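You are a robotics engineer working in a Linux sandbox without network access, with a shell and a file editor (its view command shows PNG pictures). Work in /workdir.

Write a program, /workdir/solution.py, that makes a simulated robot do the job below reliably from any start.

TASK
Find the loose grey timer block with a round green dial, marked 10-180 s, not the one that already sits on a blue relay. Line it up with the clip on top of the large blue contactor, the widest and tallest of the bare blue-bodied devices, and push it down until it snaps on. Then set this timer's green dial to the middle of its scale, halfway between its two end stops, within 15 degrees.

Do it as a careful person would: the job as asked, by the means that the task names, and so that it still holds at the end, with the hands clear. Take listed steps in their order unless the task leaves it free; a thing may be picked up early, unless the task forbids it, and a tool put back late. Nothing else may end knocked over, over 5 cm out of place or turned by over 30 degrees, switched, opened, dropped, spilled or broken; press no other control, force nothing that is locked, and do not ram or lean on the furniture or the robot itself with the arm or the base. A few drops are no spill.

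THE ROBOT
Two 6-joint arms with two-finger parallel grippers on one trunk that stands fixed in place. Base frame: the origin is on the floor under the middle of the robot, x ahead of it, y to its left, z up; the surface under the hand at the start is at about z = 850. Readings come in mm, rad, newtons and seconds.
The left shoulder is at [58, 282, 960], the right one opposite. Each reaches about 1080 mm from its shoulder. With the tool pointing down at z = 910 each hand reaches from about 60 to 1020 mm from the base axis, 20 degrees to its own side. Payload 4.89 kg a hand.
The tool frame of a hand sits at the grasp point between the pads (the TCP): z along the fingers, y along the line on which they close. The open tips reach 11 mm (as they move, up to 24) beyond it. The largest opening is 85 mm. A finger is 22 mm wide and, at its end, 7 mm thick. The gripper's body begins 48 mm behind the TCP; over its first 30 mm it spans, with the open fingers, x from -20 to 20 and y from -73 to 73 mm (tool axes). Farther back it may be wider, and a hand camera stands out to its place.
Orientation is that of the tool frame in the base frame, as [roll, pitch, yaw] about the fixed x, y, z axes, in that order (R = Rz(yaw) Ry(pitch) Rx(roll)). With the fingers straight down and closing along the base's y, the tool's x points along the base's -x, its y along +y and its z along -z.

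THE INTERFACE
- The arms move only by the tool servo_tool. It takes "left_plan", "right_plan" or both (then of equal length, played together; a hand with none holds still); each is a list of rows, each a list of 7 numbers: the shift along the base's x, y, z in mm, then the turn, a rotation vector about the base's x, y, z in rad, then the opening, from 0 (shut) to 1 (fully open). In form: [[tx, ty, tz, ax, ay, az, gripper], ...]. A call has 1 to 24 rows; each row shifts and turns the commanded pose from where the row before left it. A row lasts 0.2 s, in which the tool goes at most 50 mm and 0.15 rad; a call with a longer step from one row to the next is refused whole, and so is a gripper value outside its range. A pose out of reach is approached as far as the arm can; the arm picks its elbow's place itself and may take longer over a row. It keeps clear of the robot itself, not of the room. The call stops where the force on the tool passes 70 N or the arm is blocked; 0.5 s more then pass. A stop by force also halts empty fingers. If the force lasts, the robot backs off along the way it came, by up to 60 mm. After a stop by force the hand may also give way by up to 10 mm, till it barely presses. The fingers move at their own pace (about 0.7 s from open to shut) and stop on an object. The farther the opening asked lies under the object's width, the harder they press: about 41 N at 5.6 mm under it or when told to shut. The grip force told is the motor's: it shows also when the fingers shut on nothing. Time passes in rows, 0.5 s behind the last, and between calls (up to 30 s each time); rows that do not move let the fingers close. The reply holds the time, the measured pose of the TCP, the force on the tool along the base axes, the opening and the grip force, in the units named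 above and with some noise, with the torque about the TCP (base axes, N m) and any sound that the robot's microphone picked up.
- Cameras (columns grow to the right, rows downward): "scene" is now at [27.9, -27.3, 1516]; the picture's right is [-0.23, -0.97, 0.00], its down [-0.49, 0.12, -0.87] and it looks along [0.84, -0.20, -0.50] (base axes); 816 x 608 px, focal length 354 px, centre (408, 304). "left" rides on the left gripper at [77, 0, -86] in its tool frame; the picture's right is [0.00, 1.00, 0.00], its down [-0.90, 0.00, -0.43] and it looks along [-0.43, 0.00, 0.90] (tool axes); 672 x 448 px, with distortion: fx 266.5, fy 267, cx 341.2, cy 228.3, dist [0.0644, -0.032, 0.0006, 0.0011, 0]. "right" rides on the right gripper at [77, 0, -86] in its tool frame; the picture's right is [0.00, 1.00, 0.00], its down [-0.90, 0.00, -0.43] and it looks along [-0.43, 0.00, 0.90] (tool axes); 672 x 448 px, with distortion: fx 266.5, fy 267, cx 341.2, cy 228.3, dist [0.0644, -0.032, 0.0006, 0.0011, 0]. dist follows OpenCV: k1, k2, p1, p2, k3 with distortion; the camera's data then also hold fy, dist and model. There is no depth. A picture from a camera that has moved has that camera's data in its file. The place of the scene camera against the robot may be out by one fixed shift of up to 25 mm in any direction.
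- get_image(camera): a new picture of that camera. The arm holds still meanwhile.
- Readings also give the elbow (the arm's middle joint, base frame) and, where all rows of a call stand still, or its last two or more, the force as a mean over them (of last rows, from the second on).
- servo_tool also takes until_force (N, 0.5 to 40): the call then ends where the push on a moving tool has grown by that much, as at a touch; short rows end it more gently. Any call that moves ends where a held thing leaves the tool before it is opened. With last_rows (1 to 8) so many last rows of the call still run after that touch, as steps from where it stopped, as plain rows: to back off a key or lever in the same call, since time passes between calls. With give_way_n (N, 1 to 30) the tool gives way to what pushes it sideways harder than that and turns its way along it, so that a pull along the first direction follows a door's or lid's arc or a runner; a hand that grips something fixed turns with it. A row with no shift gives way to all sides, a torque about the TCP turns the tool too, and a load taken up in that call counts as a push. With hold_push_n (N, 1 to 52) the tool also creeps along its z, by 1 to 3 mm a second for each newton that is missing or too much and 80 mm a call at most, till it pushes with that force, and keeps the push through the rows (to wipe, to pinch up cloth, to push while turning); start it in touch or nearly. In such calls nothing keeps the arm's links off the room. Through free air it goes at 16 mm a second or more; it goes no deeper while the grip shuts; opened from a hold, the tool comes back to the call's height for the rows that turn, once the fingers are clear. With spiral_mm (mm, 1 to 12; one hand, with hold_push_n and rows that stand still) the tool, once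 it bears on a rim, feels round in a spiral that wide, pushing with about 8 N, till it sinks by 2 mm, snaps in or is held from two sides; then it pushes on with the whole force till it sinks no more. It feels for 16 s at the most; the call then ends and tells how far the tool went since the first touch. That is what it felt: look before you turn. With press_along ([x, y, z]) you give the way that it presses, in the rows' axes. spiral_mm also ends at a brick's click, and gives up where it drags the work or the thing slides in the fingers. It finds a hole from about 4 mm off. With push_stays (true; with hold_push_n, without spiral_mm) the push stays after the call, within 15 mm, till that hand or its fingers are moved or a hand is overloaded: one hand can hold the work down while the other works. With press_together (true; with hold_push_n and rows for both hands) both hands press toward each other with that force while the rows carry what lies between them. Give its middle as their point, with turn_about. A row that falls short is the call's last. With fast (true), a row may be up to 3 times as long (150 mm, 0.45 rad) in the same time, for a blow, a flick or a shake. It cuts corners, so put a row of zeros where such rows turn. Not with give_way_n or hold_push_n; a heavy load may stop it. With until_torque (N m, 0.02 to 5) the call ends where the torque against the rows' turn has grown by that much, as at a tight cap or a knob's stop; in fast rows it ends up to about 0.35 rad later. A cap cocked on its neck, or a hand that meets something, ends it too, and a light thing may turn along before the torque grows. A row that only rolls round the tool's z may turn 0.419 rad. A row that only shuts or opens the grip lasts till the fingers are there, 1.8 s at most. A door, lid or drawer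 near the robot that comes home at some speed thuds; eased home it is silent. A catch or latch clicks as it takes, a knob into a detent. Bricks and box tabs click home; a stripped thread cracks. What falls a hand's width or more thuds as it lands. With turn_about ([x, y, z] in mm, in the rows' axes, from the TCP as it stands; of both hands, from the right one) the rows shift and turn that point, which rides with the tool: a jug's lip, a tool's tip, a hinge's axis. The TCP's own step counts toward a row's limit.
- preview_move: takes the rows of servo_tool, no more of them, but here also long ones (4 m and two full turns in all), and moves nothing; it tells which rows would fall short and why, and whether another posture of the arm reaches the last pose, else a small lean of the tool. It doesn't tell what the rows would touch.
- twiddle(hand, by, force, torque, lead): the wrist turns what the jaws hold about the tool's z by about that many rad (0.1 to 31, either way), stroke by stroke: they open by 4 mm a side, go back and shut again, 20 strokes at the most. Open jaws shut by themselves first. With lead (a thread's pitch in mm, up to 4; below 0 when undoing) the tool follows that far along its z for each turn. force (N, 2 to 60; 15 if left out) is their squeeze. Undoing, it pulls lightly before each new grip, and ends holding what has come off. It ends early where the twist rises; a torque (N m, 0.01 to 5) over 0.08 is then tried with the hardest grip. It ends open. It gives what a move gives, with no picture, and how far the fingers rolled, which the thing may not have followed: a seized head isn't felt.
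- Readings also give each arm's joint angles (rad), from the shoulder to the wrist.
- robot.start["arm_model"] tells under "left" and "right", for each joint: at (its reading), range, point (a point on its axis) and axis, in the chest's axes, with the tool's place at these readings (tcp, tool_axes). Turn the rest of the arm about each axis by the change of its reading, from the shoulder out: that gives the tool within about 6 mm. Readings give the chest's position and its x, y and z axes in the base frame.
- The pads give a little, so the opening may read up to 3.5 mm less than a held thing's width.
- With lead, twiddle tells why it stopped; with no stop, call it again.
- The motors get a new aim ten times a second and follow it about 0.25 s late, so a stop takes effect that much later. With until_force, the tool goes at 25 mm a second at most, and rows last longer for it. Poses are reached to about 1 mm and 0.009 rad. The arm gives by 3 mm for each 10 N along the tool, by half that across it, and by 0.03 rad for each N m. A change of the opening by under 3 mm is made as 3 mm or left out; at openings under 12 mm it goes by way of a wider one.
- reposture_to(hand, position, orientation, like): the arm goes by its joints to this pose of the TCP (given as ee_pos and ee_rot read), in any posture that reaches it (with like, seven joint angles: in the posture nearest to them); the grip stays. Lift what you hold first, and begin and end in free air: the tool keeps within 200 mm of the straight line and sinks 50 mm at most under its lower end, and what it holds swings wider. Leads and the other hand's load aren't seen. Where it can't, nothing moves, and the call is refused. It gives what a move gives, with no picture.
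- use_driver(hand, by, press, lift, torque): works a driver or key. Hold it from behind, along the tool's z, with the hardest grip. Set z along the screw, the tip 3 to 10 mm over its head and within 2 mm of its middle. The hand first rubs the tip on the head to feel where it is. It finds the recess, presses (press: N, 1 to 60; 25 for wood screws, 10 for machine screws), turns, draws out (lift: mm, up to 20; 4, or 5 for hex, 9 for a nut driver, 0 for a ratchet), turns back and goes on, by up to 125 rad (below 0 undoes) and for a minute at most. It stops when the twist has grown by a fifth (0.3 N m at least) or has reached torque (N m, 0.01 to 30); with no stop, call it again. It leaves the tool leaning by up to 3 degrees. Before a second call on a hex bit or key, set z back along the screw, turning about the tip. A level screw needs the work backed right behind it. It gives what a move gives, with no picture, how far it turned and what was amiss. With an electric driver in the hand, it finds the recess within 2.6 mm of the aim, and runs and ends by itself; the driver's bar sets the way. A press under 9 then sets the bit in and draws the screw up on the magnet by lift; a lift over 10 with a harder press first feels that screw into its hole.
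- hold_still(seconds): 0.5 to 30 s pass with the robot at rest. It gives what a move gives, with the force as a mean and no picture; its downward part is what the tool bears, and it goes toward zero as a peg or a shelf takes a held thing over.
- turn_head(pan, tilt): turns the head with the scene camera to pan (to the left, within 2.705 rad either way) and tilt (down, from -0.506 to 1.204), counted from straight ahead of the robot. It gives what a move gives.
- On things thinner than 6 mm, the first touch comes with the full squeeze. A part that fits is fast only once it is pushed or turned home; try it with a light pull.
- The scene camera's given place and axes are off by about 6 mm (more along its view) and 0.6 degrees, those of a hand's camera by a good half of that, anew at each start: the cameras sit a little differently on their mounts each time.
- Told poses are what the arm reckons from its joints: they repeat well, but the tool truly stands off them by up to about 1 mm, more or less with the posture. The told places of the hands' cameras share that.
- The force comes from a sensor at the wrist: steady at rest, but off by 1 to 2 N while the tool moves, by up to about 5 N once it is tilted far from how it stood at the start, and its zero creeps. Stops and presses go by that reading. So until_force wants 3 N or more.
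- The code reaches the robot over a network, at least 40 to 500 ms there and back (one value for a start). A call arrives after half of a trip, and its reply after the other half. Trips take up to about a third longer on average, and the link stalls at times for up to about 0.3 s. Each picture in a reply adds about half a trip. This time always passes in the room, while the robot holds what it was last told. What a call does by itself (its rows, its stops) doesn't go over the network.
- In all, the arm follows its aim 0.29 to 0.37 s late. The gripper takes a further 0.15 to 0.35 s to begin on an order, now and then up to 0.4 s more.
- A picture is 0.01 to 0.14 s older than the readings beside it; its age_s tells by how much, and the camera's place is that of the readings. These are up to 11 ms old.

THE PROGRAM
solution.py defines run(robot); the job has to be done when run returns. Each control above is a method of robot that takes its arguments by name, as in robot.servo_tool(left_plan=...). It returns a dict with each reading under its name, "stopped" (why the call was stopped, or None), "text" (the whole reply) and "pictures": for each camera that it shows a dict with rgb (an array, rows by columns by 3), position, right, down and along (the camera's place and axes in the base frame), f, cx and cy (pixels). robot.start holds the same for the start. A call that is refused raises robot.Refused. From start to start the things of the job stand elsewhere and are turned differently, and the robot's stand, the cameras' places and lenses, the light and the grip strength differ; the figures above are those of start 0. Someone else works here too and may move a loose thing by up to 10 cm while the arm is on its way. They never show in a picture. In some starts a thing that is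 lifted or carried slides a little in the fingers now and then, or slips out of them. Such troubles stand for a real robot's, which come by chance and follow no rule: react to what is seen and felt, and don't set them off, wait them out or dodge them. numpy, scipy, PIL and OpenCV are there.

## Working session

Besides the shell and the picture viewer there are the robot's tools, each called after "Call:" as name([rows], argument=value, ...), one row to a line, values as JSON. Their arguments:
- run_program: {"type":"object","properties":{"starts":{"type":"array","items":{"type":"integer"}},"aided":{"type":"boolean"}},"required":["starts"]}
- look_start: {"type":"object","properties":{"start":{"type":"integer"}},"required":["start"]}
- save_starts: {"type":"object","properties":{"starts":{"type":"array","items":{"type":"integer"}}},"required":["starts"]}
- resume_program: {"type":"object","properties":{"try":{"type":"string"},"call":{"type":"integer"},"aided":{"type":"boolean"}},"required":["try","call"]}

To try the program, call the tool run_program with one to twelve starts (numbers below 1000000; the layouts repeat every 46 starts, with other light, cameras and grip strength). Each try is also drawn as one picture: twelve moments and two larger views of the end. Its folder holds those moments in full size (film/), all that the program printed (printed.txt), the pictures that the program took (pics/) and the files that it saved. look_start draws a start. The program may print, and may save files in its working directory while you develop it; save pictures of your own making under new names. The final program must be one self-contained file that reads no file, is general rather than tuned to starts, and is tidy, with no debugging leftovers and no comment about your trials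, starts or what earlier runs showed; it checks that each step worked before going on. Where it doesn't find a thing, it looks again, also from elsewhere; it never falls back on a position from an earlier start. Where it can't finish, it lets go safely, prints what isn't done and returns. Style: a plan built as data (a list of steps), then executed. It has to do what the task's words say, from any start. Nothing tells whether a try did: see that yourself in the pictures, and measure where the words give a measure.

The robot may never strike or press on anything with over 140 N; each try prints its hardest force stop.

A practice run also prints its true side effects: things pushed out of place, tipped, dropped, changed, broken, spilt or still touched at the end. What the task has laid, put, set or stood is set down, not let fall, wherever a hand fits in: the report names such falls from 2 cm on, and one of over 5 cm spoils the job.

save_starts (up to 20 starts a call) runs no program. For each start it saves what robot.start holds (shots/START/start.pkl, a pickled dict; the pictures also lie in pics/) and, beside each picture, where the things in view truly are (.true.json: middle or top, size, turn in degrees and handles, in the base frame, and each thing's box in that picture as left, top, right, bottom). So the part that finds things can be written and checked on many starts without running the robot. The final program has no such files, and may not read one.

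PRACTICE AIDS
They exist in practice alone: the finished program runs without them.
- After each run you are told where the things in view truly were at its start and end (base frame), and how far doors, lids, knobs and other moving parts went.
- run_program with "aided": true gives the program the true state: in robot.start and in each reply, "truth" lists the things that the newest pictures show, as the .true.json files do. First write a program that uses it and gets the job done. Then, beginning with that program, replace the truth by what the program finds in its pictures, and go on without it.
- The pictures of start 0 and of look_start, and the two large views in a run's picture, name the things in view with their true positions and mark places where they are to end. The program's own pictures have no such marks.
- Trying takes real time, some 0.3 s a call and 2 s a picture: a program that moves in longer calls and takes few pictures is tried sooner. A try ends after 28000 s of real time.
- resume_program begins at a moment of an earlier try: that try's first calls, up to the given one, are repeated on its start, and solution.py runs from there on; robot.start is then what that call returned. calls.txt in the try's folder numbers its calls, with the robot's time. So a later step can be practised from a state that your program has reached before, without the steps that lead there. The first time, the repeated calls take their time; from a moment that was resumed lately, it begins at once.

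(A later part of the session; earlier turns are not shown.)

View /tmp/o.png

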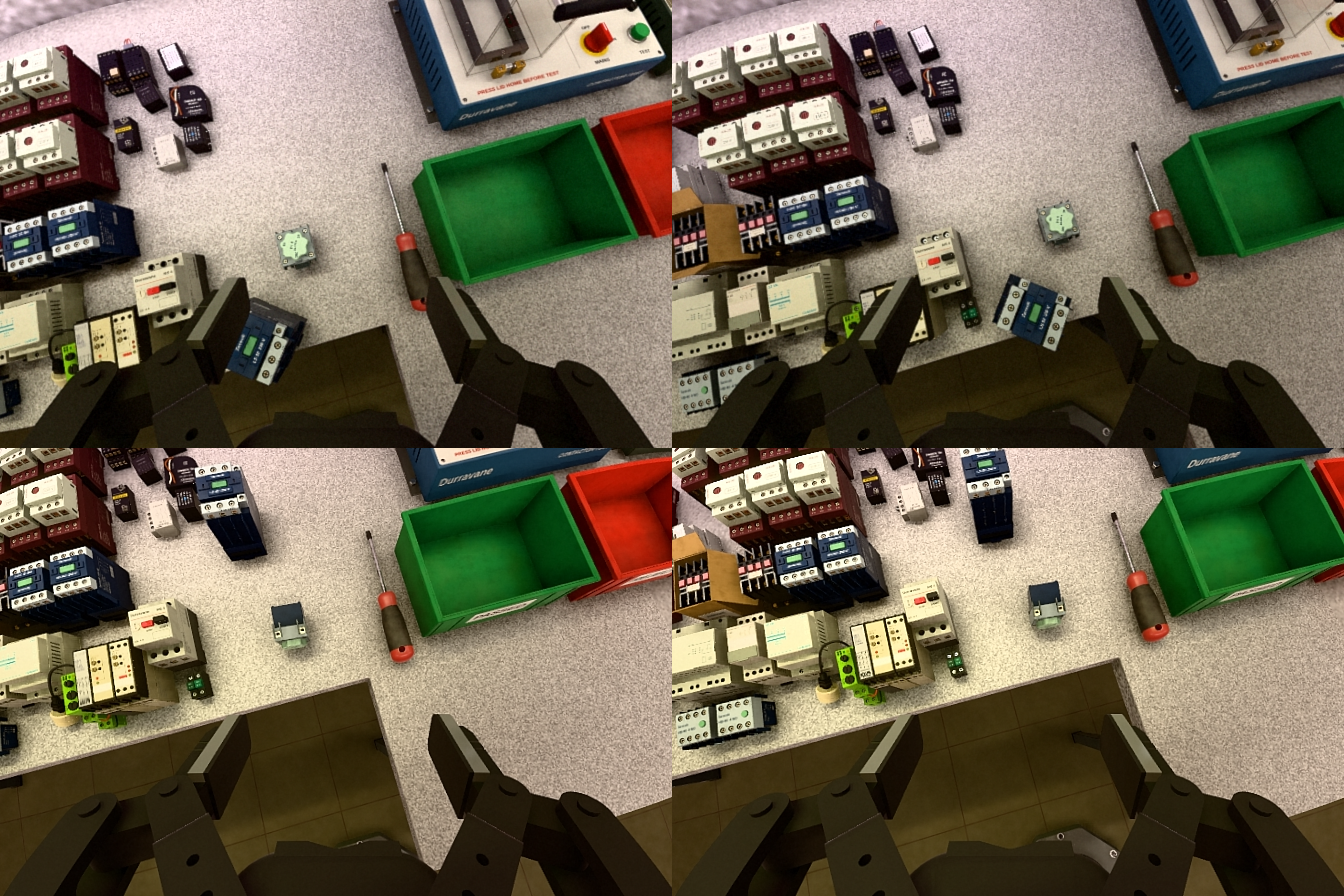

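```bash
cd /workdir && cat build.sh && wc -l src/* && cat src/a_head.py src/b_vision.py
```

```text
#!/bin/bash
cd /workdir; cat src/a_head.py src/b_vision.py src/c_plan.py src/d_hand.py src/e_job.py > solution.py
if [ "$1" = final ]; then sed -i '/^ *debug(/d' solution.py; else cat src/z_dev.py >> solution.py; fi
python3 -m pyflakes solution.py 2>/dev/null; python3 -c "import ast;ast.parse(open('solution.py').read())"; wc -l solution.py
  101 src/a_head.py
  231 src/b_vision.py
  260 src/c_plan.py
  102 src/d_hand.py
  397 src/e_job.py
   51 src/z_dev.py
 1142 total
"""Snap the loose timer block onto the large contactor and set its dial to mid-scale.

Lengths are in mm and angles in rad, in the robot's base frame.  A hand's pose is
[x, y, z, heading, tilt]: the jaws close level, across the heading, the camera is on
the side of the heading, and the fingers lean from straight down toward it by the tilt.
A part's pose is [x, y, z, yaw, pitch], taken at the middle of its underside.
"""
import math
from collections import namedtuple
from itertools import groupby, permutations, product
from math import cos, pi, radians, sin

import cv2
import numpy as np
from scipy.optimize import least_squares
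from scipy.spatial.transform import Rotation

UP = np.array([0.0, 0.0, 1.0])
BENCH = 850.0


# ------------------------------------------------------------------ geometry

def level(angle):
    return np.array([cos(angle), sin(angle), 0.0])


def wrap(angle, period=2 * pi):
    return (angle + period / 2) % period - period / 2


def spin(axis, angle=1.0):
    return cv2.Rodrigues(np.asarray(axis, float) * angle)[0]


def pose_of(place, heading, tilt=0.0):
    return np.array([*place, heading, tilt], float)


def moved(pose, shift):
    return pose + np.array([*shift, 0, 0])


def placed(points, pose):
    """Points of an upright part, taken from its own axes into the base frame."""
    return points @ spin(UP, pose[3]).T + pose[:3]


def tool_axes(pose):
    """The tool's x, y and z as columns."""
    c, s, ct, st = cos(pose[3]), sin(pose[3]), cos(pose[4]), sin(pose[4])
    return np.array([[c * ct, s, c * st], [s * ct, -c, s * st], [st, 0, -ct]])


# ----------------------------------------------------------------- the parts

def paint(cell, patches):
    """Sample points (x, y, z, lightness, greenness) of patches that are laid one over
    another.  A patch is (x, y, z, radius or (half width, half depth), lightness, greenness)."""
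    x, y = (grid.ravel() for grid in np.meshgrid(*[np.arange(-35 + cell / 2, 35, cell)] * 2))
    points = np.column_stack([x, y, np.full((len(x), 3), np.nan)])
    for cx, cy, z, size, light, green in patches:
        if np.isscalar(size):
            inside = np.hypot(x - cx, y - cy) <= size
        else:
            inside = (abs(x - cx) <= size[0]) & (abs(y - cy) <= size[1])
        points[inside, 2:] = z, light, green
    return points[np.isfinite(points[:, 2])]


# size: outer box; spot: height, inner and outer radius of the green patch on top;
# screws: x, y, z and radius of the dark ring round each head; face: the top's looks.
Part = namedtuple("Part", "name size spot screws face")

TIMER_SCREWS = [(x, y, 48.2, 3.05) for x in (-16.4, 16.4) for y in (-15.5, 15.5)]
TIMER = Part("timer", (43, 52, 57.5), (57.5, 11, 22), np.array(TIMER_SCREWS), paint(1.25, [
    (0, 0, 49.5, (21, 21), 0.3, 0.03),
    *[(x, y, z, r, 0.1, 0.0) for x, y, z, r in TIMER_SCREWS],
    *[(x, y, z, 0.7 * r, 0.5, 0.0) for x, y, z, r in TIMER_SCREWS],
    (0, 0, 57.5, 16.5, 0.9, 0.3)]))

CONTACTOR_SCREWS = ([(x, y, 86.3, 3.8) for x in (-19.6, -5.1, 9.4) for y in (-25.4, 25.4)]
                    + [(22.9, y, 86.3, 2.9) for y in (-20.5, 20.5)])
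CONTACTOR = Part("contactor", (56, 85, 92), (91, 2, 8), np.array(CONTACTOR_SCREWS), paint(1.5, [
    (0, 0, 89, (27.5, 18.7), 0.0, -0.2),
    *[(-5, y, 87, (22.3, 6.9), 1.2, 0.0) for y in (-25.4, 25.4)],
    *[(22.5, y, 87, (4.6, 4.9), 1.2, 0.0) for y in (-21, 21)],
    *[(x, y, z, r, 0.6, 0.0) for x, y, z, r in CONTACTOR_SCREWS],
    *[(0, y, 90, (10.5, 1.5), 0.5, -0.1) for y in (-10.6, 10.6)],
    (0, 0, 91, (9, 4), 0.75, 0.35)]))

# The index mark on the timer's top tells its two ends apart.
INDEX = paint(0.25, [(0, 19.6, 49.5, (3.5, 1.0), 1, 0), (0, 19.6, 49.5, (0.8, 1.0), 0, 0)])

# The print on the dial, upright; halfway between the stops it is turned by MID_SCALE.
MID_SCALE = radians(-19)
LEGEND = paint(0.5, [(0, 0, 57.5, 14.6, 1, 0)] + [(x, y, 57.5, size, 0, 0) for x, y, size in [
    (-0.3, 2.9, (4.6, 1.4)), (-0.5, -1.5, (6.3, 1.2)),
    (10.6, -4.3, (2.1, 1.5)), (-0.3, 11.8, (2.1, 1.5)), (-11.6, -3.8, (3.3, 1.5))]])


# -------------------------------------------------------------------- vision

class Shot:
    """One picture of a hand camera; `eye` holds the correction of that camera's mount."""

    def __init__(self, picture, eye):
        log = np.log(picture["rgb"].astype(np.float32) + 20)
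        self.light = log.mean(axis=2)
        self.green = cv2.GaussianBlur(log[..., 1] - (log[..., 0] + log[..., 2]) / 2, (0, 0), 0.8)
        self.axes = np.array([picture["right"], picture["down"], picture["along"]], float)
        self.place = np.array(picture["position"], float)
        self.focal = np.array([picture["f"], picture.get("fy", picture["f"])])
        self.middle = np.array([picture["cx"], picture["cy"]])
        self.dist = picture.get("dist", [0] * 5)
        self.eye = eye

    def project(self, points, fix=None):
        fix = self.eye.fix if fix is None else fix
        q = ((points - self.place) @ self.axes.T - fix[:3]) @ spin(fix[3:]).T
        depth = np.maximum(q[..., 2], 1e-3)
        x, y = q[..., 0] / depth, q[..., 1] / depth
        k1, k2, p1, p2, k3 = self.dist
        r2 = np.minimum(x * x + y * y, 2.5)
        k = 1 + r2 * (k1 + r2 * (k2 + r2 * k3))
        bent = [x * k + 2 * p1 * x * y + p2 * (r2 + 2 * x * x),
                y * k + 2 * p2 * x * y + p1 * (r2 + 2 * y * y)]
        return np.stack(bent, axis=-1) * self.focal + self.middle

    def sample(self, layers, points):
        """The layers' values where a 2-d array of points falls in the picture."""
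        pixels = np.clip(self.project(points), -9, 9999).astype(np.float32)
        return [cv2.remap(layer, pixels, None, cv2.INTER_CUBIC, borderValue=float(layer.mean()))
                for layer in layers]

    def top_view(self, layer, centre, half, cell):
        """A level square round `centre`, seen from straight above; rows run along y."""
        steps = np.arange(-round(half / cell), round(half / cell) + 1) * cell
        x, y = np.meshgrid(steps, steps)
        return self.sample([layer], centre + np.dstack([x, y, 0 * x]))[0]

    def likeness(self, face, poses):
        """For each pose, the correlation of the picture with a painted face standing so."""
        points = np.array([placed(face[:, :3], pose) for pose in poses])
        light, green = self.sample([self.light, self.green], points)
        seen = np.hstack([centred(light), 5 * centred(green)])
        painted = np.hstack([centred(face[:, 3]), 5 * centred(face[:, 4])])
        return seen @ painted / (np.linalg.norm(seen, axis=1) * np.linalg.norm(painted) + 1e-6)


def centred(values):
    return values - values.mean(axis=-1, keepdims=True)


def green_spots(shots, part, foot, half):
    """Where the part would stand for each green patch of its size, clearest first."""
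    height, inner, outer = part.spot
    cell = 1.5
    green = np.min([shot.top_view(shot.green, foot + height * UP, half + 2 * outer, cell)
                    - np.median(shot.green) for shot in shots], axis=0).clip(0, 0.4)
    wide, too_wide = (cv2.morphologyEx(green, cv2.MORPH_OPEN, cv2.getStructuringElement(
        cv2.MORPH_ELLIPSE, (2 * round(radius / cell) + 1,) * 2)) for radius in (inner, outer))
    score = cv2.GaussianBlur(wide - too_wide, (0, 0), (3 + inner / 2) / cell)
    rows, cols = np.nonzero((score == cv2.dilate(score, np.ones((13, 13)))) & (score > 0.02))
    shifts = cell * np.column_stack([cols, rows]) - cell * (len(green) // 2)
    order = [i for i in np.argsort(-score[rows, cols]) if abs(shifts[i]).max() <= half]
    return [foot + [*shifts[i], 0] for i in order[:10]]


def match_face(shots, part, foot):
    """Climb from `foot` to the pose where the part's face fits the pictures best."""
    def best_of(poses):
        scores = np.mean([shot.likeness(part.face, poses) for shot in shots], axis=0)
        return scores.max(), poses[scores.argmax()]

    score, pose = best_of([pose_of(foot, yaw) for yaw in np.radians(np.arange(0, 360, 10))])
    sight = np.mean([shot.place for shot in shots], axis=0) - foot - part.size[2] * UP
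    steps = np.array([[1, 0, 0, 0, 0], [0, 1, 0, 0, 0], [0, 0, 0, 0.04, 0],
                      [*(2.5 * sight / np.linalg.norm(sight)), 0, 0]])
    for size in (2, 1, 0.5):
        for _ in range(8):
            before = score
            score, pose = best_of([pose, *(pose + size * steps), *(pose - size * steps)])
            if score <= before:
                break
    return score, pose


def band(cell, inner, outer, reach):
    """A soft-edged ring that sums to one, in a square of half width `reach`."""
    steps = np.arange(-int(reach / cell), int(reach / cell) + 1) * cell
    r = np.hypot(*np.meshgrid(steps, steps))
    ring = np.clip((r - inner) / cell + 0.5, 0, 1) * np.clip((outer - r) / cell + 0.5, 0, 1)
    return (ring / ring.sum()).astype(np.float32)


def ring_scores(light, cell, radius):
    """How much each place looks like a dark ring with light inside and outside of it."""
    inside, dark, outside = (band(cell, a * radius, b * radius, 1.35 * radius)
                             for a, b in ((0.4, 0.72), (0.72, 1), (1, 1.35)))
    return cv2.filter2D(light, -1, 0.3 * inside - dark + 0.7 * outside)


def summit(before, at, after):
    return 0.5 * (before - after) / min(before - 2 * at + after, -1e-9)


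def find_screws(shot, part, foot):
    """Lay the part's screw pattern over the picture near `foot`, at every yaw.
    Gives the best yaw, and the numbers and pixels of the screws that show."""
    cell, slack, near = 0.25, 12, 5
    centre = foot + part.screws[0, 2] * UP
    light = shot.top_view(shot.light, centre, np.hypot(*part.screws[:, :2].T).max() + 9, cell)
    rings = {radius: ring_scores(light, cell, radius) for radius in set(part.screws[:, 3])}
    rings = [rings[radius] for radius in part.screws[:, 3]]
    loose = [np.sqrt(cv2.dilate(ring, np.ones((3, 3))).clip(0)) for ring in rings]
    mid = len(light) // 2

    def around(layer, i, j, reach):
        return layer[j - reach:j + reach + 1, i - reach:i + reach + 1]

    def lay(yaw):
        cells = np.rint(part.screws[:, :2] @ spin(UP, yaw)[:2, :2].T / cell).astype(int) + mid
        total = np.mean([around(layer, *ij, slack) for layer, ij in zip(loose, cells)], axis=0)
        return total.max(), yaw, cells + np.unravel_index(total.argmax(), total.shape)[::-1] - slack

    score, yaw, cells = max(map(lay, np.radians(np.arange(0, 360, 1.5))), key=lambda fit: fit[0])
    numbers, points = [], []
    for number, (i, j) in enumerate(cells):
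        patch = around(rings[number], i, j, near)
        v, u = np.unravel_index(patch.argmax(), patch.shape)
        if 0 < min(u, v) and max(u, v) < 2 * near and patch[v, u] > max(0.04, 0.3 * score ** 2):
            offset = [i + u + summit(*patch[v, u - 1:u + 2]), j + v + summit(*patch[v - 1:v + 2, u])]
            numbers.append(number)
            points.append(centre + [*(np.array(offset) - near - mid) * cell, 0])
    return yaw, numbers, shot.project(np.reshape(points, (-1, 3)))


class Sighting(namedtuple("Sighting", "shot part numbers pixels pose")):
    """The screws of a part in one picture, and the pose that they give."""

    def misses(self, pose, fix=None):
        """How far, in pixels, the screws lie from where this pose would put them.  Blur
        spreads the pattern a little, so its middle counts for more than its size."""
        points = placed(self.part.screws[self.numbers, :3], pose)
        miss = self.shot.project(points, fix) - self.pixels
        return np.r_[2 * miss.mean(axis=0), 0.4 * (miss - miss.mean(axis=0)).ravel()]

    def like(self, other):
        """A timer's screws look the same after a half turn: number them as `other` does."""
        if abs(wrap(self.pose[3] - other.pose[3])) < pi / 2:
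            return self
        return self._replace(numbers=[3 - number for number in self.numbers], pose=self.pose + [0, 0, 0, pi, 0])

    def at_height(self, z):
        """The part's pose, given the height of its underside."""
        fit = least_squares(lambda q: self.misses([*q[:2], z, q[2]]), self.pose[[0, 1, 3]])
        return pose_of([*fit.x[:2], z], fit.x[2])

    def in_grip(self, axis):
        """The part's pose where it may have pitched about `axis`, the line between the pads."""
        screws = self.part.screws[self.numbers, :3]

        def misses(pose):
            points = screws @ (spin(axis, pose[4]) @ spin(UP, pose[3])).T + pose[:3]
            return np.r_[(self.shot.project(points) - self.pixels).ravel() / 0.2, pose[4] / 0.02]

        return least_squares(misses, self.pose, x_scale=[1, 1, 1, 0.02, 0.02]).x


def sight(shot, part, foot, half, height_doubt=0):
    """The part within `half` of `foot`, if the picture shows it well enough to measure."""
    fits = [match_face([shot], part, spot) for spot in green_spots([shot], part, foot, half)]
    for score, pose in sorted(fits, key=lambda fit: -fit[0]):
        if score < 0.4 or abs(pose[2] - foot[2]) > 18 + height_doubt:
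            continue
        for _ in range(2):
            pose[3], numbers, pixels = find_screws(shot, part, pose[:3])
            if len(numbers) < 0.75 * len(part.screws):
                break
            seen = Sighting(shot, part, numbers, pixels, pose)
            fit = least_squares(seen.misses, pose[:4])
            pose[:4] = fit.x
        else:
            if abs(fit.fun[2:]).mean() < 0.15 and abs(pose[2] - foot[2]) < 10 + height_doubt:
                return seen
    return None


class Eye:
    """What is known of one hand camera: the error of its mount, and the bench's height."""

    def __init__(self):
        self.fix = np.zeros(6)
        self.bench = BENCH
        self.calibrated = False

    def calibrate(self, groups):
        """Make the sightings agree; each group shows one part at rest from several sides."""
        def misses(q):
            poses = [[x, y, q[6], yaw] for x, y, yaw in q[7:].reshape(-1, 3)]
            return np.concatenate(
                [seen.misses(pose, q[:6]) / 0.5 for group, pose in zip(groups, poses) for seen in group]
                + [q[:3] / 4, q[3:6] / 0.006, [(q[6] - BENCH) / 2]])

        first = np.r_[self.fix, self.bench, np.ravel([group[0].pose[[0, 1, 3]] for group in groups])]
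        fit = least_squares(misses, first, loss="soft_l1", x_scale="jac")
        self.error = np.sqrt(np.mean(fit.fun[:-7] ** 2))
        if self.error < 2:
            self.fix, self.bench, self.calibrated = fit.x[:6], fit.x[6], True
        return self.calibrated


def index_side(shot, pose):
    """The timer's pose with its index mark at +y, and how clear that choice is."""
    turns = [pose, pose + [0, 0, 0, pi, 0]]
    line = INDEX[:, 3] == 0
    light, = shot.sample([shot.light], np.array([placed(INDEX[:, :3], turn) for turn in turns]))
    left, right = (light[:, ~line & (side * INDEX[:, 0] > 0)].mean(axis=1) for side in (-1, 1))
    depth = np.minimum(left, right) - light[:, line].mean(axis=1)
    return turns[depth.argmax()], abs(depth[0] - depth[1])


def read_dial(shot, pose):
    """How far the dial has yet to be turned (counter-clockwise from above), and how well
    its print was recognised."""
    turns = np.radians(np.arange(-180, 180, 2))
    scores = np.max([shot.likeness(LEGEND, [pose + [dx, dy, 0, MID_SCALE - turn, 0] for turn in turns])
                     for dx, dy in product((-0.8, 0, 0.8), repeat=2)], axis=0)
    return turns[scores.argmax()], scores.max()
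```

```bash
cd /workdir && cat src/c_plan.py src/d_hand.py
```

```text
# ------------------------------------------------------ reach, room and plans

SIDES = {"right": 1, "left": -1}
SHOULDER_X, SHOULDER_Y, SHOULDER_Z = 60, 420, 960
ARM, SIDESTEP, WRIST, HAND = 817, 134, 100, 242     # link lengths of the 6-joint arm
ROLL_LIMIT = 3.02
CAMERA = np.array([77.0, 0.0, -86.0])
CLUTTER = 90        # other things on the bench stand up to this high ...
YARD = 105          # ... and leave this much room round the timer
SEAT = 90           # height of the clipped-on timer's underside over the bench
HOVER = 28          # the carried timer passes this far over the seat
NUDGE = 35, radians(21)     # the contactor is shifted and turned by no more than this


def posture(side, pose):
    """Reach to spare, angle of the last joint, and the place of the lowest wrist joint."""
    s = SIDES[side]
    (xx, yx, zx), (xy, yy, zy), (xz, _, zz) = tool_axes(pose)
    wx, wy = pose[0] - HAND * zx - SHOULDER_X, pose[1] - HAND * zy + s * SHOULDER_Y
    plane = math.atan2(wy, wx) + s * -math.asin(min(1, SIDESTEP / math.hypot(wx, wy)))
    c, n = cos(plane), sin(plane)
    link = np.array([-zz * c, -zz * n, zx * c + zy * n])
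    link /= np.linalg.norm(link)
    roll = math.atan2(link @ (yx, yy, 0), -link @ (xx, xy, xz))
    plain = plane + pi - pose[3]
    joint = [wx + s * SIDESTEP * n, wy - s * SIDESTEP * c, pose[2] - HAND * zz - SHOULDER_Z] - WRIST * link
    return (ARM - np.linalg.norm(joint), plain + wrap(roll - plain),
            joint + [SHOULDER_X, -s * SHOULDER_Y, SHOULDER_Z])


def wound(side, pose):
    """The same pose, its heading counted so that the last joint is within a half turn."""
    return pose + [0, 0, 0, 2 * pi * round(posture(side, pose)[1] / (2 * pi)), 0]


def reachable(side, pose, spare=8):
    margin, roll, _ = posture(side, pose)
    return margin > spare and abs(roll) < ROLL_LIMIT


def direct(side, start, goal):
    """Whether the hand can go straight from one pose to the other."""
    return all(reachable(side, start + t * (goal - start), 4) for t in np.linspace(0, 1, 20)[1:])


def hand_points(pose, opening):
    """Points on the skin of fingers, gripper and camera."""
    inner = opening / 2
    slabs = [(22, 11, inner, inner + 8), (2, 11, inner, inner + 11), (-20, 14, inner, inner + 18),
             (-48, 20, 0, inner + 32), (-78, 20, 0, inner + 32), (-78, 38, 0, 30), (-130, 42, 0, 35)]
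    points = [(sx * x, sy * y, z) for z, x, *span in slabs for y in np.linspace(*span, 3)
              for sx, sy in product((-1, 0, 1), (-1, 1))]
    points += [CAMERA + corner for corner in product((-24, 24), repeat=3)]
    return np.array(points) @ tool_axes(pose).T + pose[:3]


def gap(points, part, pose):
    """The least distance from the points to the part's box."""
    local = (points - pose[:3]) @ spin(UP, pose[3]) - part.size[2] / 2 * UP
    return np.linalg.norm((abs(local) - np.array(part.size) / 2).clip(0), axis=1).min()


def on_ends(pose, heading):
    """Whether jaws at this heading close along the part's y, its longer way."""
    return abs(cos(heading - pose[3])) > 0.7


def width_across(timer, heading):
    return 50 if on_ends(timer, heading) else 43


def corner(tilt):
    """How far ahead of the TCP, and how far below it, the fingertips' lowest corner lies."""
    return 22.5 * sin(tilt) - 11 * cos(tilt), 22.5 * cos(tilt) + 11 * sin(tilt)


def has_room(side, pose, timer, contactor):
    """Whether a hand that reaches down to the timer keeps off everything else.  Only on
    the robot's side of the timer, toward the bench's edge, may the arm come lower."""
    points = hand_points(pose, width_across(timer, pose[3]) + 12)
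    offset = points - timer[:3]
    outside = (np.hypot(*offset[:, :2].T) > YARD) & (abs(offset[:, 1]) > YARD)
    wrist = posture(side, pose)[2] - timer[:3]
    return (gap(points, CONTACTOR, contactor) > 4 and (offset[outside, 2] > CLUTTER).all()
            and wrist[2] > (85 if wrist[0] < -185 else CLUTTER + 55))


def grasp_pose(timer, heading, tilt):
    """The hand's pose on the timer.  On the ribbed ends it stays above the release catch."""
    height, short = (27.5 + corner(tilt)[1], 6) if on_ends(timer, heading) else (38, 10)
    return pose_of(timer[:3] + height * UP - short * sin(tilt) * level(heading), heading, tilt)


def look_pose(seated):
    """Where the camera sees the contactor's top past the held timer."""
    ahead = CAMERA[0] * cos(seated[4]) + CAMERA[2] * sin(seated[4])
    return moved(seated, HOVER * UP - (62 + 0.75 * max(0, 25 - ahead)) * level(seated[3]))


def can_seat(side, seated, spare=8):
    return all(reachable(side, pose, spare) for pose in (seated, moved(seated, HOVER * UP), look_pose(seated)))


def can_take(side, grasp, timer, contactor):
    return (reachable(side, grasp) and reachable(side, moved(grasp, (SEAT + HOVER) * UP))
            and has_room(side, grasp, timer, contactor))


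# A move takes the timer onto the "seat", or gives the "timer" or the "contactor" a turn on the bench.
Move = namedtuple("Move", "cost kind side take leave")
QUARTERS = pi / 2 * np.arange(4)


def placings(contactor):
    """Hand poses that seat the timer, each with what speaks against it."""
    found = []
    for side, quarter, tilt in product(SIDES, QUARTERS, np.radians([15, 25, 35, 45, 50, 55, 58])):
        seated = wound(side, grasp_pose(moved(contactor, SEAT * UP), contactor[3] + quarter, tilt))
        if can_seat(side, seated):
            margin, roll, _ = posture(side, seated)
            cost = (0.9 * on_ends(contactor, seated[3]) + 0.2 * (side == "left") + tilt ** 2
                    + max(0, 30 - margin) / 40 + 4 * max(0, abs(roll) - 2.95))
            found.append((side, quarter, seated, cost))
    return found


def carries(timer, contactor, ways):
    """The moves that take the timer, as it stands, straight onto the contactor."""
    for (side, quarter, seated, cost), half in product(ways, (0, pi)):
        take = wound(side, grasp_pose(timer, timer[3] + quarter + half, seated[4]))
        swing = abs(take[3] - seated[3])
        if (swing < radians(120) and can_take(side, take, timer, contactor)
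                and direct(side, moved(take, (SEAT + HOVER) * UP), look_pose(seated))):
            spare = min(posture(side, take)[0], 40)
            yield Move(cost + 0.2 * swing + (40 - spare) / 200, "seat", side, take, seated)


def timer_turns(timer, contactor, step):
    """For each turn of the timer on the bench, counted in steps up to a half turn,
    the cheapest series of grasps that gets there: (its cost, its first move)."""
    count = round(pi / step)
    moves = []
    for side, tilt, quarter in product(SIDES, np.radians([15, 25, 35, 45]), QUARTERS[:2]):
        circle = []
        for k in range(2 * count):
            standing = timer + [0, 0, 0, k * step, 0]
            pose = wound(side, grasp_pose(standing, standing[3] + quarter, tilt))
            circle.append((can_take(side, pose, standing, contactor), k % count, pose))
        circle.sort(key=lambda entry: entry[2][3])
        cost = 1 + 0.2 * (quarter == 0) + 0.5 * (side == "left") + 0.2 * tilt
        for free, arc in groupby(circle, key=lambda entry: entry[0]):
            for (_, start, take), (_, end, leave) in permutations(arc if free else [], 2):
                swing = abs(leave[3] - take[3])
                moves.append((start, end, Move(cost + 0.05 * swing, "timer", side, take, leave)))
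    routes = {0: (0, None)}
    for _, (start, end, move) in product(range(3), moves):
        if start in routes and routes[start][0] + move.cost < routes.get(end, (np.inf,))[0]:
            routes[end] = (routes[start][0] + move.cost, routes[start][1] or move)
    return routes


def timer_move(timer, contactor):
    """The first move of the cheapest series that seats the timer, with the whole cost."""
    step = radians(5)
    ways = placings(contactor)
    routes = timer_turns(timer, contactor, step) if ways else {}
    best = None
    for k, (cost, first) in sorted(routes.items(), key=lambda route: route[1][0]):
        if best and cost >= best.cost:
            break
        for carry in carries(timer + [0, 0, 0, k * step, 0], contactor, ways):
            if not best or cost + carry.cost < best.cost:
                best = (first or carry)._replace(cost=cost + carry.cost)
    return best


def slides(timer, contactor, goal):
    """The moves that slide the contactor, held by its top, to `goal`."""
    for side, quarter, askew, tilt in product(SIDES, QUARTERS, np.radians([0, -5, 5, -10, 10]),
                                              np.radians([35, 45, 55, 62])):
        ahead, below = corner(tilt)
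        heading = contactor[3] + quarter + askew
        take, leave = (pose_of(pose[:3] + (79 + below) * UP - (ahead + 5) * level(heading + turn),
                               heading + turn, tilt)
                       for pose, turn in ((contactor, 0), (goal, goal[3] - contactor[3])))
        take, leave = wound(side, take), wound(side, leave)
        if reachable(side, take) and reachable(side, moved(take, 25 * UP)) and direct(side, take, leave):
            cost = 3 * abs(askew) + 0.3 * on_ends(contactor, heading) + 0.2 * (side == "left") + 0.3 * tilt
            yield Move(cost, "contactor", side, take, leave)


def next_move(timer, contactor, nudged):
    """What to do next.  The contactor is touched only if the timer cannot be seated on it
    as it stands; `nudged` is how far it has been shifted and turned already."""
    move = timer_move(timer, contactor)
    if move:
        return move
    moves = []
    corners = np.array(list(product((-1, 0, 1), (-1, 0, 1), [1]))) * TIMER.size / 2
    for turn, (pull, way) in product(np.radians([0, -10, 10, -18, 18]),
                                     [(0, 0), (30, pi), (30, pi - 1), (30, pi + 1)]):
        change = pose_of(pull * level(way), turn)
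        goal, total = contactor + change, nudged + change
        in_lane = not pull or abs(goal[1] - timer[1]) < max(YARD - 50, abs(contactor[1] - timer[1]) - 20)
        if (np.hypot(*total[:2]) <= NUDGE[0] and abs(total[3]) <= NUDGE[1] and in_lane
                and gap(placed(corners, timer), CONTACTOR, goal) > 8):
            slide = min(slides(timer, contactor, goal), key=lambda move: move.cost, default=None)
            then = slide and timer_move(timer, goal)
            if then:
                moves.append(slide._replace(cost=slide.cost + then.cost + abs(turn) + pull / 60))
    return min(moves, key=lambda move: move.cost, default=None)


def view_pose(target, heading, tilt, distance, off_axis):
    """The pose whose camera has `target` at this distance, `off_axis` from the tool's z."""
    pose = pose_of([0, 0, 0], heading, tilt)
    ray = np.array([-sin(off_axis), 0, cos(off_axis)])
    return moved(pose, target - tool_axes(pose) @ (CAMERA + distance * ray))


def best_view(side, target, roll, tilt, distance, slant, standing):
    """The free and reachable view of `target` that comes nearest to the wished one.
    `slant` is the line of sight's angle from the plumb; `standing` lists (part, pose)."""
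    views = []
    for heading, lean, off_axis, farther in product(np.radians(range(-180, 180, 10)), np.radians(range(15, 60, 10)),
                                                    np.radians([5, 15, 25, 35]), (0, 25, 50)):
        pose = wound(side, view_pose(target, heading, lean, distance + farther, off_axis))
        if reachable(side, pose, 12):
            views.append((abs(posture(side, pose)[1] - roll) + abs(lean - tilt)
                          + 3 * abs(lean - off_axis - slant) + farther / 80, pose))
    for _, pose in sorted(views, key=lambda view: view[0]):
        points = hand_points(pose, 85)
        high = points[:, 2].min() > BENCH + CLUTTER - 15 and posture(side, pose)[2][2] > BENCH + CLUTTER + 65
        if high and all(gap(points, part, place) > 15 for part, place in standing):
            return pose
    return None


def dial_pose(dial, heading, tilt):
    """The hand's pose with the fingertips' corners beside the dial, just over the timer's top."""
    ahead, below = corner(tilt)
    return pose_of(dial + (below + 1.5) * UP - ahead * level(heading), heading, tilt)


def dial_stroke(side, dial, turn, near):
    """Tilt and the two headings of a stroke that gives as much of `turn` as the arm can,
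    beginning if possible near the heading `near`."""
    strokes = []
    for tilt in np.radians([15, 25, 35, 45, 55, 62]):
        circle = sorted((wound(side, dial_pose(dial, heading, tilt)) for heading in np.radians(range(0, 360, 2))),
                        key=lambda pose: pose[3] * np.sign(turn))
        for free, arc in groupby(circle, key=lambda pose: reachable(side, moved(pose, 20 * UP), 12)):
            headings = np.array([pose[3] for pose in arc])
            for start in headings if free else []:
                swing = min(abs(turn), abs(headings[-1] - start))
                cost = -3 * swing + tilt + 0.2 * abs(start - near)
                strokes.append((cost, tilt, start, start + math.copysign(swing, turn)))
    return min(strokes)[1:] if strokes else None


# -------------------------------------------------------------------- motion

class Setback(Exception):
    """A step did not work out; the plan says where to go on from."""


class Hand:
    """One arm with its gripper and camera.  `aim` is the pose it was last told."""

    TRAVEL = BENCH + 195        # the TCP's height between jobs: over all that stands on the bench

    def __init__(self, robot, side):
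        self.robot, self.side = robot, side
        self.eye = Eye()
        self.opening = 85
        self.snapped = False
        self.aim = pose_of([0, 0, 0], pi)
        self.read(robot.start)
        self.resync()

    def read(self, reply):
        self.place = np.array(reply[f"{self.side}_ee_pos"], float)
        self.axes = Rotation.from_euler("xyz", reply[f"{self.side}_ee_rot"]).as_matrix()
        self.force = np.array(reply[f"{self.side}_ft_force"], float)
        self.width = reply[f"{self.side}_width"]
        self.snapped |= any(line.startswith("heard") and "snap" in line for line in reply["text"].splitlines())

    def pose(self):
        """The measured pose."""
        heading = self.aim[3] + wrap(math.atan2(self.axes[0, 1], -self.axes[1, 1]) - self.aim[3])
        return pose_of(self.place, heading, math.atan2(self.axes[:, 2] @ level(heading), -self.axes[2, 2]))

    def resync(self):
        self.aim, self.aim_axes = self.pose(), self.axes

    def follow(self, poses, **options):
        """Go through the poses, a row each.  True if the robot stopped on the way."""
        for first in range(0, len(poses), 24):
            rows = []
            for pose in poses[first:first + 24]:
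                axes = tool_axes(pose)
                turn = Rotation.from_matrix(axes @ self.aim_axes.T).as_rotvec()
                rows.append([float(value) for value in (*(pose - self.aim)[:3], *turn, self.opening / 85)])
                self.aim, self.aim_axes = pose.copy(), axes
            reply = self.robot.servo_tool(**{f"{self.side}_plan": rows}, **options)
            self.read(reply)
            if reply["stopped"]:
                self.resync()
                self.stopped = reply["stopped"]
                return True
        return False

    def line(self, goal, step, turn=0.13):
        way = goal - self.aim
        count = math.ceil(max(1, np.linalg.norm(way[:3]) / step, math.hypot(*way[3:]) / turn))
        return [self.aim + way * (i + 1) / count for i in range(count)]

    def move(self, goal, step=40, turn=0.13):
        if self.follow(self.line(goal, step, turn)):
            raise Setback(f"the {self.side} hand was stopped: {self.stopped}")

    def feel(self, goal, step=3, force=4):
        """Move until something is touched.  True if so."""
        return self.follow(self.line(goal, step), until_force=force)

    def trim(self):
        """Take out what the measured place is short of the aim."""
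        goal, self.aim = self.aim, pose_of(self.place, *self.aim[3:])
        self.move(goal)

    def rest(self):
        """The force on the tool, as a mean at rest."""
        self.follow([self.aim] * 3)
        return self.force

    def jaws(self, opening):
        self.opening = opening
        self.follow([self.aim])

    def raised(self, pose):
        """The pose at travel height, drawn toward the shoulder as far as reach needs."""
        pose = moved(pose, max(0, self.TRAVEL - pose[2]) * UP)
        inward = np.array([SHOULDER_X - pose[0], -SIDES[self.side] * SHOULDER_Y - pose[1], 0])
        while posture(self.side, pose)[0] < 8 and np.linalg.norm(inward) > 0:
            pose = moved(pose, 4 * inward / np.linalg.norm(inward))
        return pose

    def fly(self, goal):
        """Go to a pose by way of travel height, unwinding the wrist near the body if need be."""
        goal = wound(self.side, goal)
        stations = [self.raised(self.aim), self.raised(goal), goal]
        if not direct(self.side, *stations[:2]):
            hub = [680, -150 * SIDES[self.side], self.TRAVEL + 45]
            stations[1:1] = [pose_of(hub, self.aim[3]), pose_of(hub, goal[3])]
        for station in stations:
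            if abs(station - self.aim).max() > 0.01:
                self.move(station)

    def look(self):
        return Shot(self.robot.get_image(camera=self.side)["pictures"][self.side], self.eye)
```

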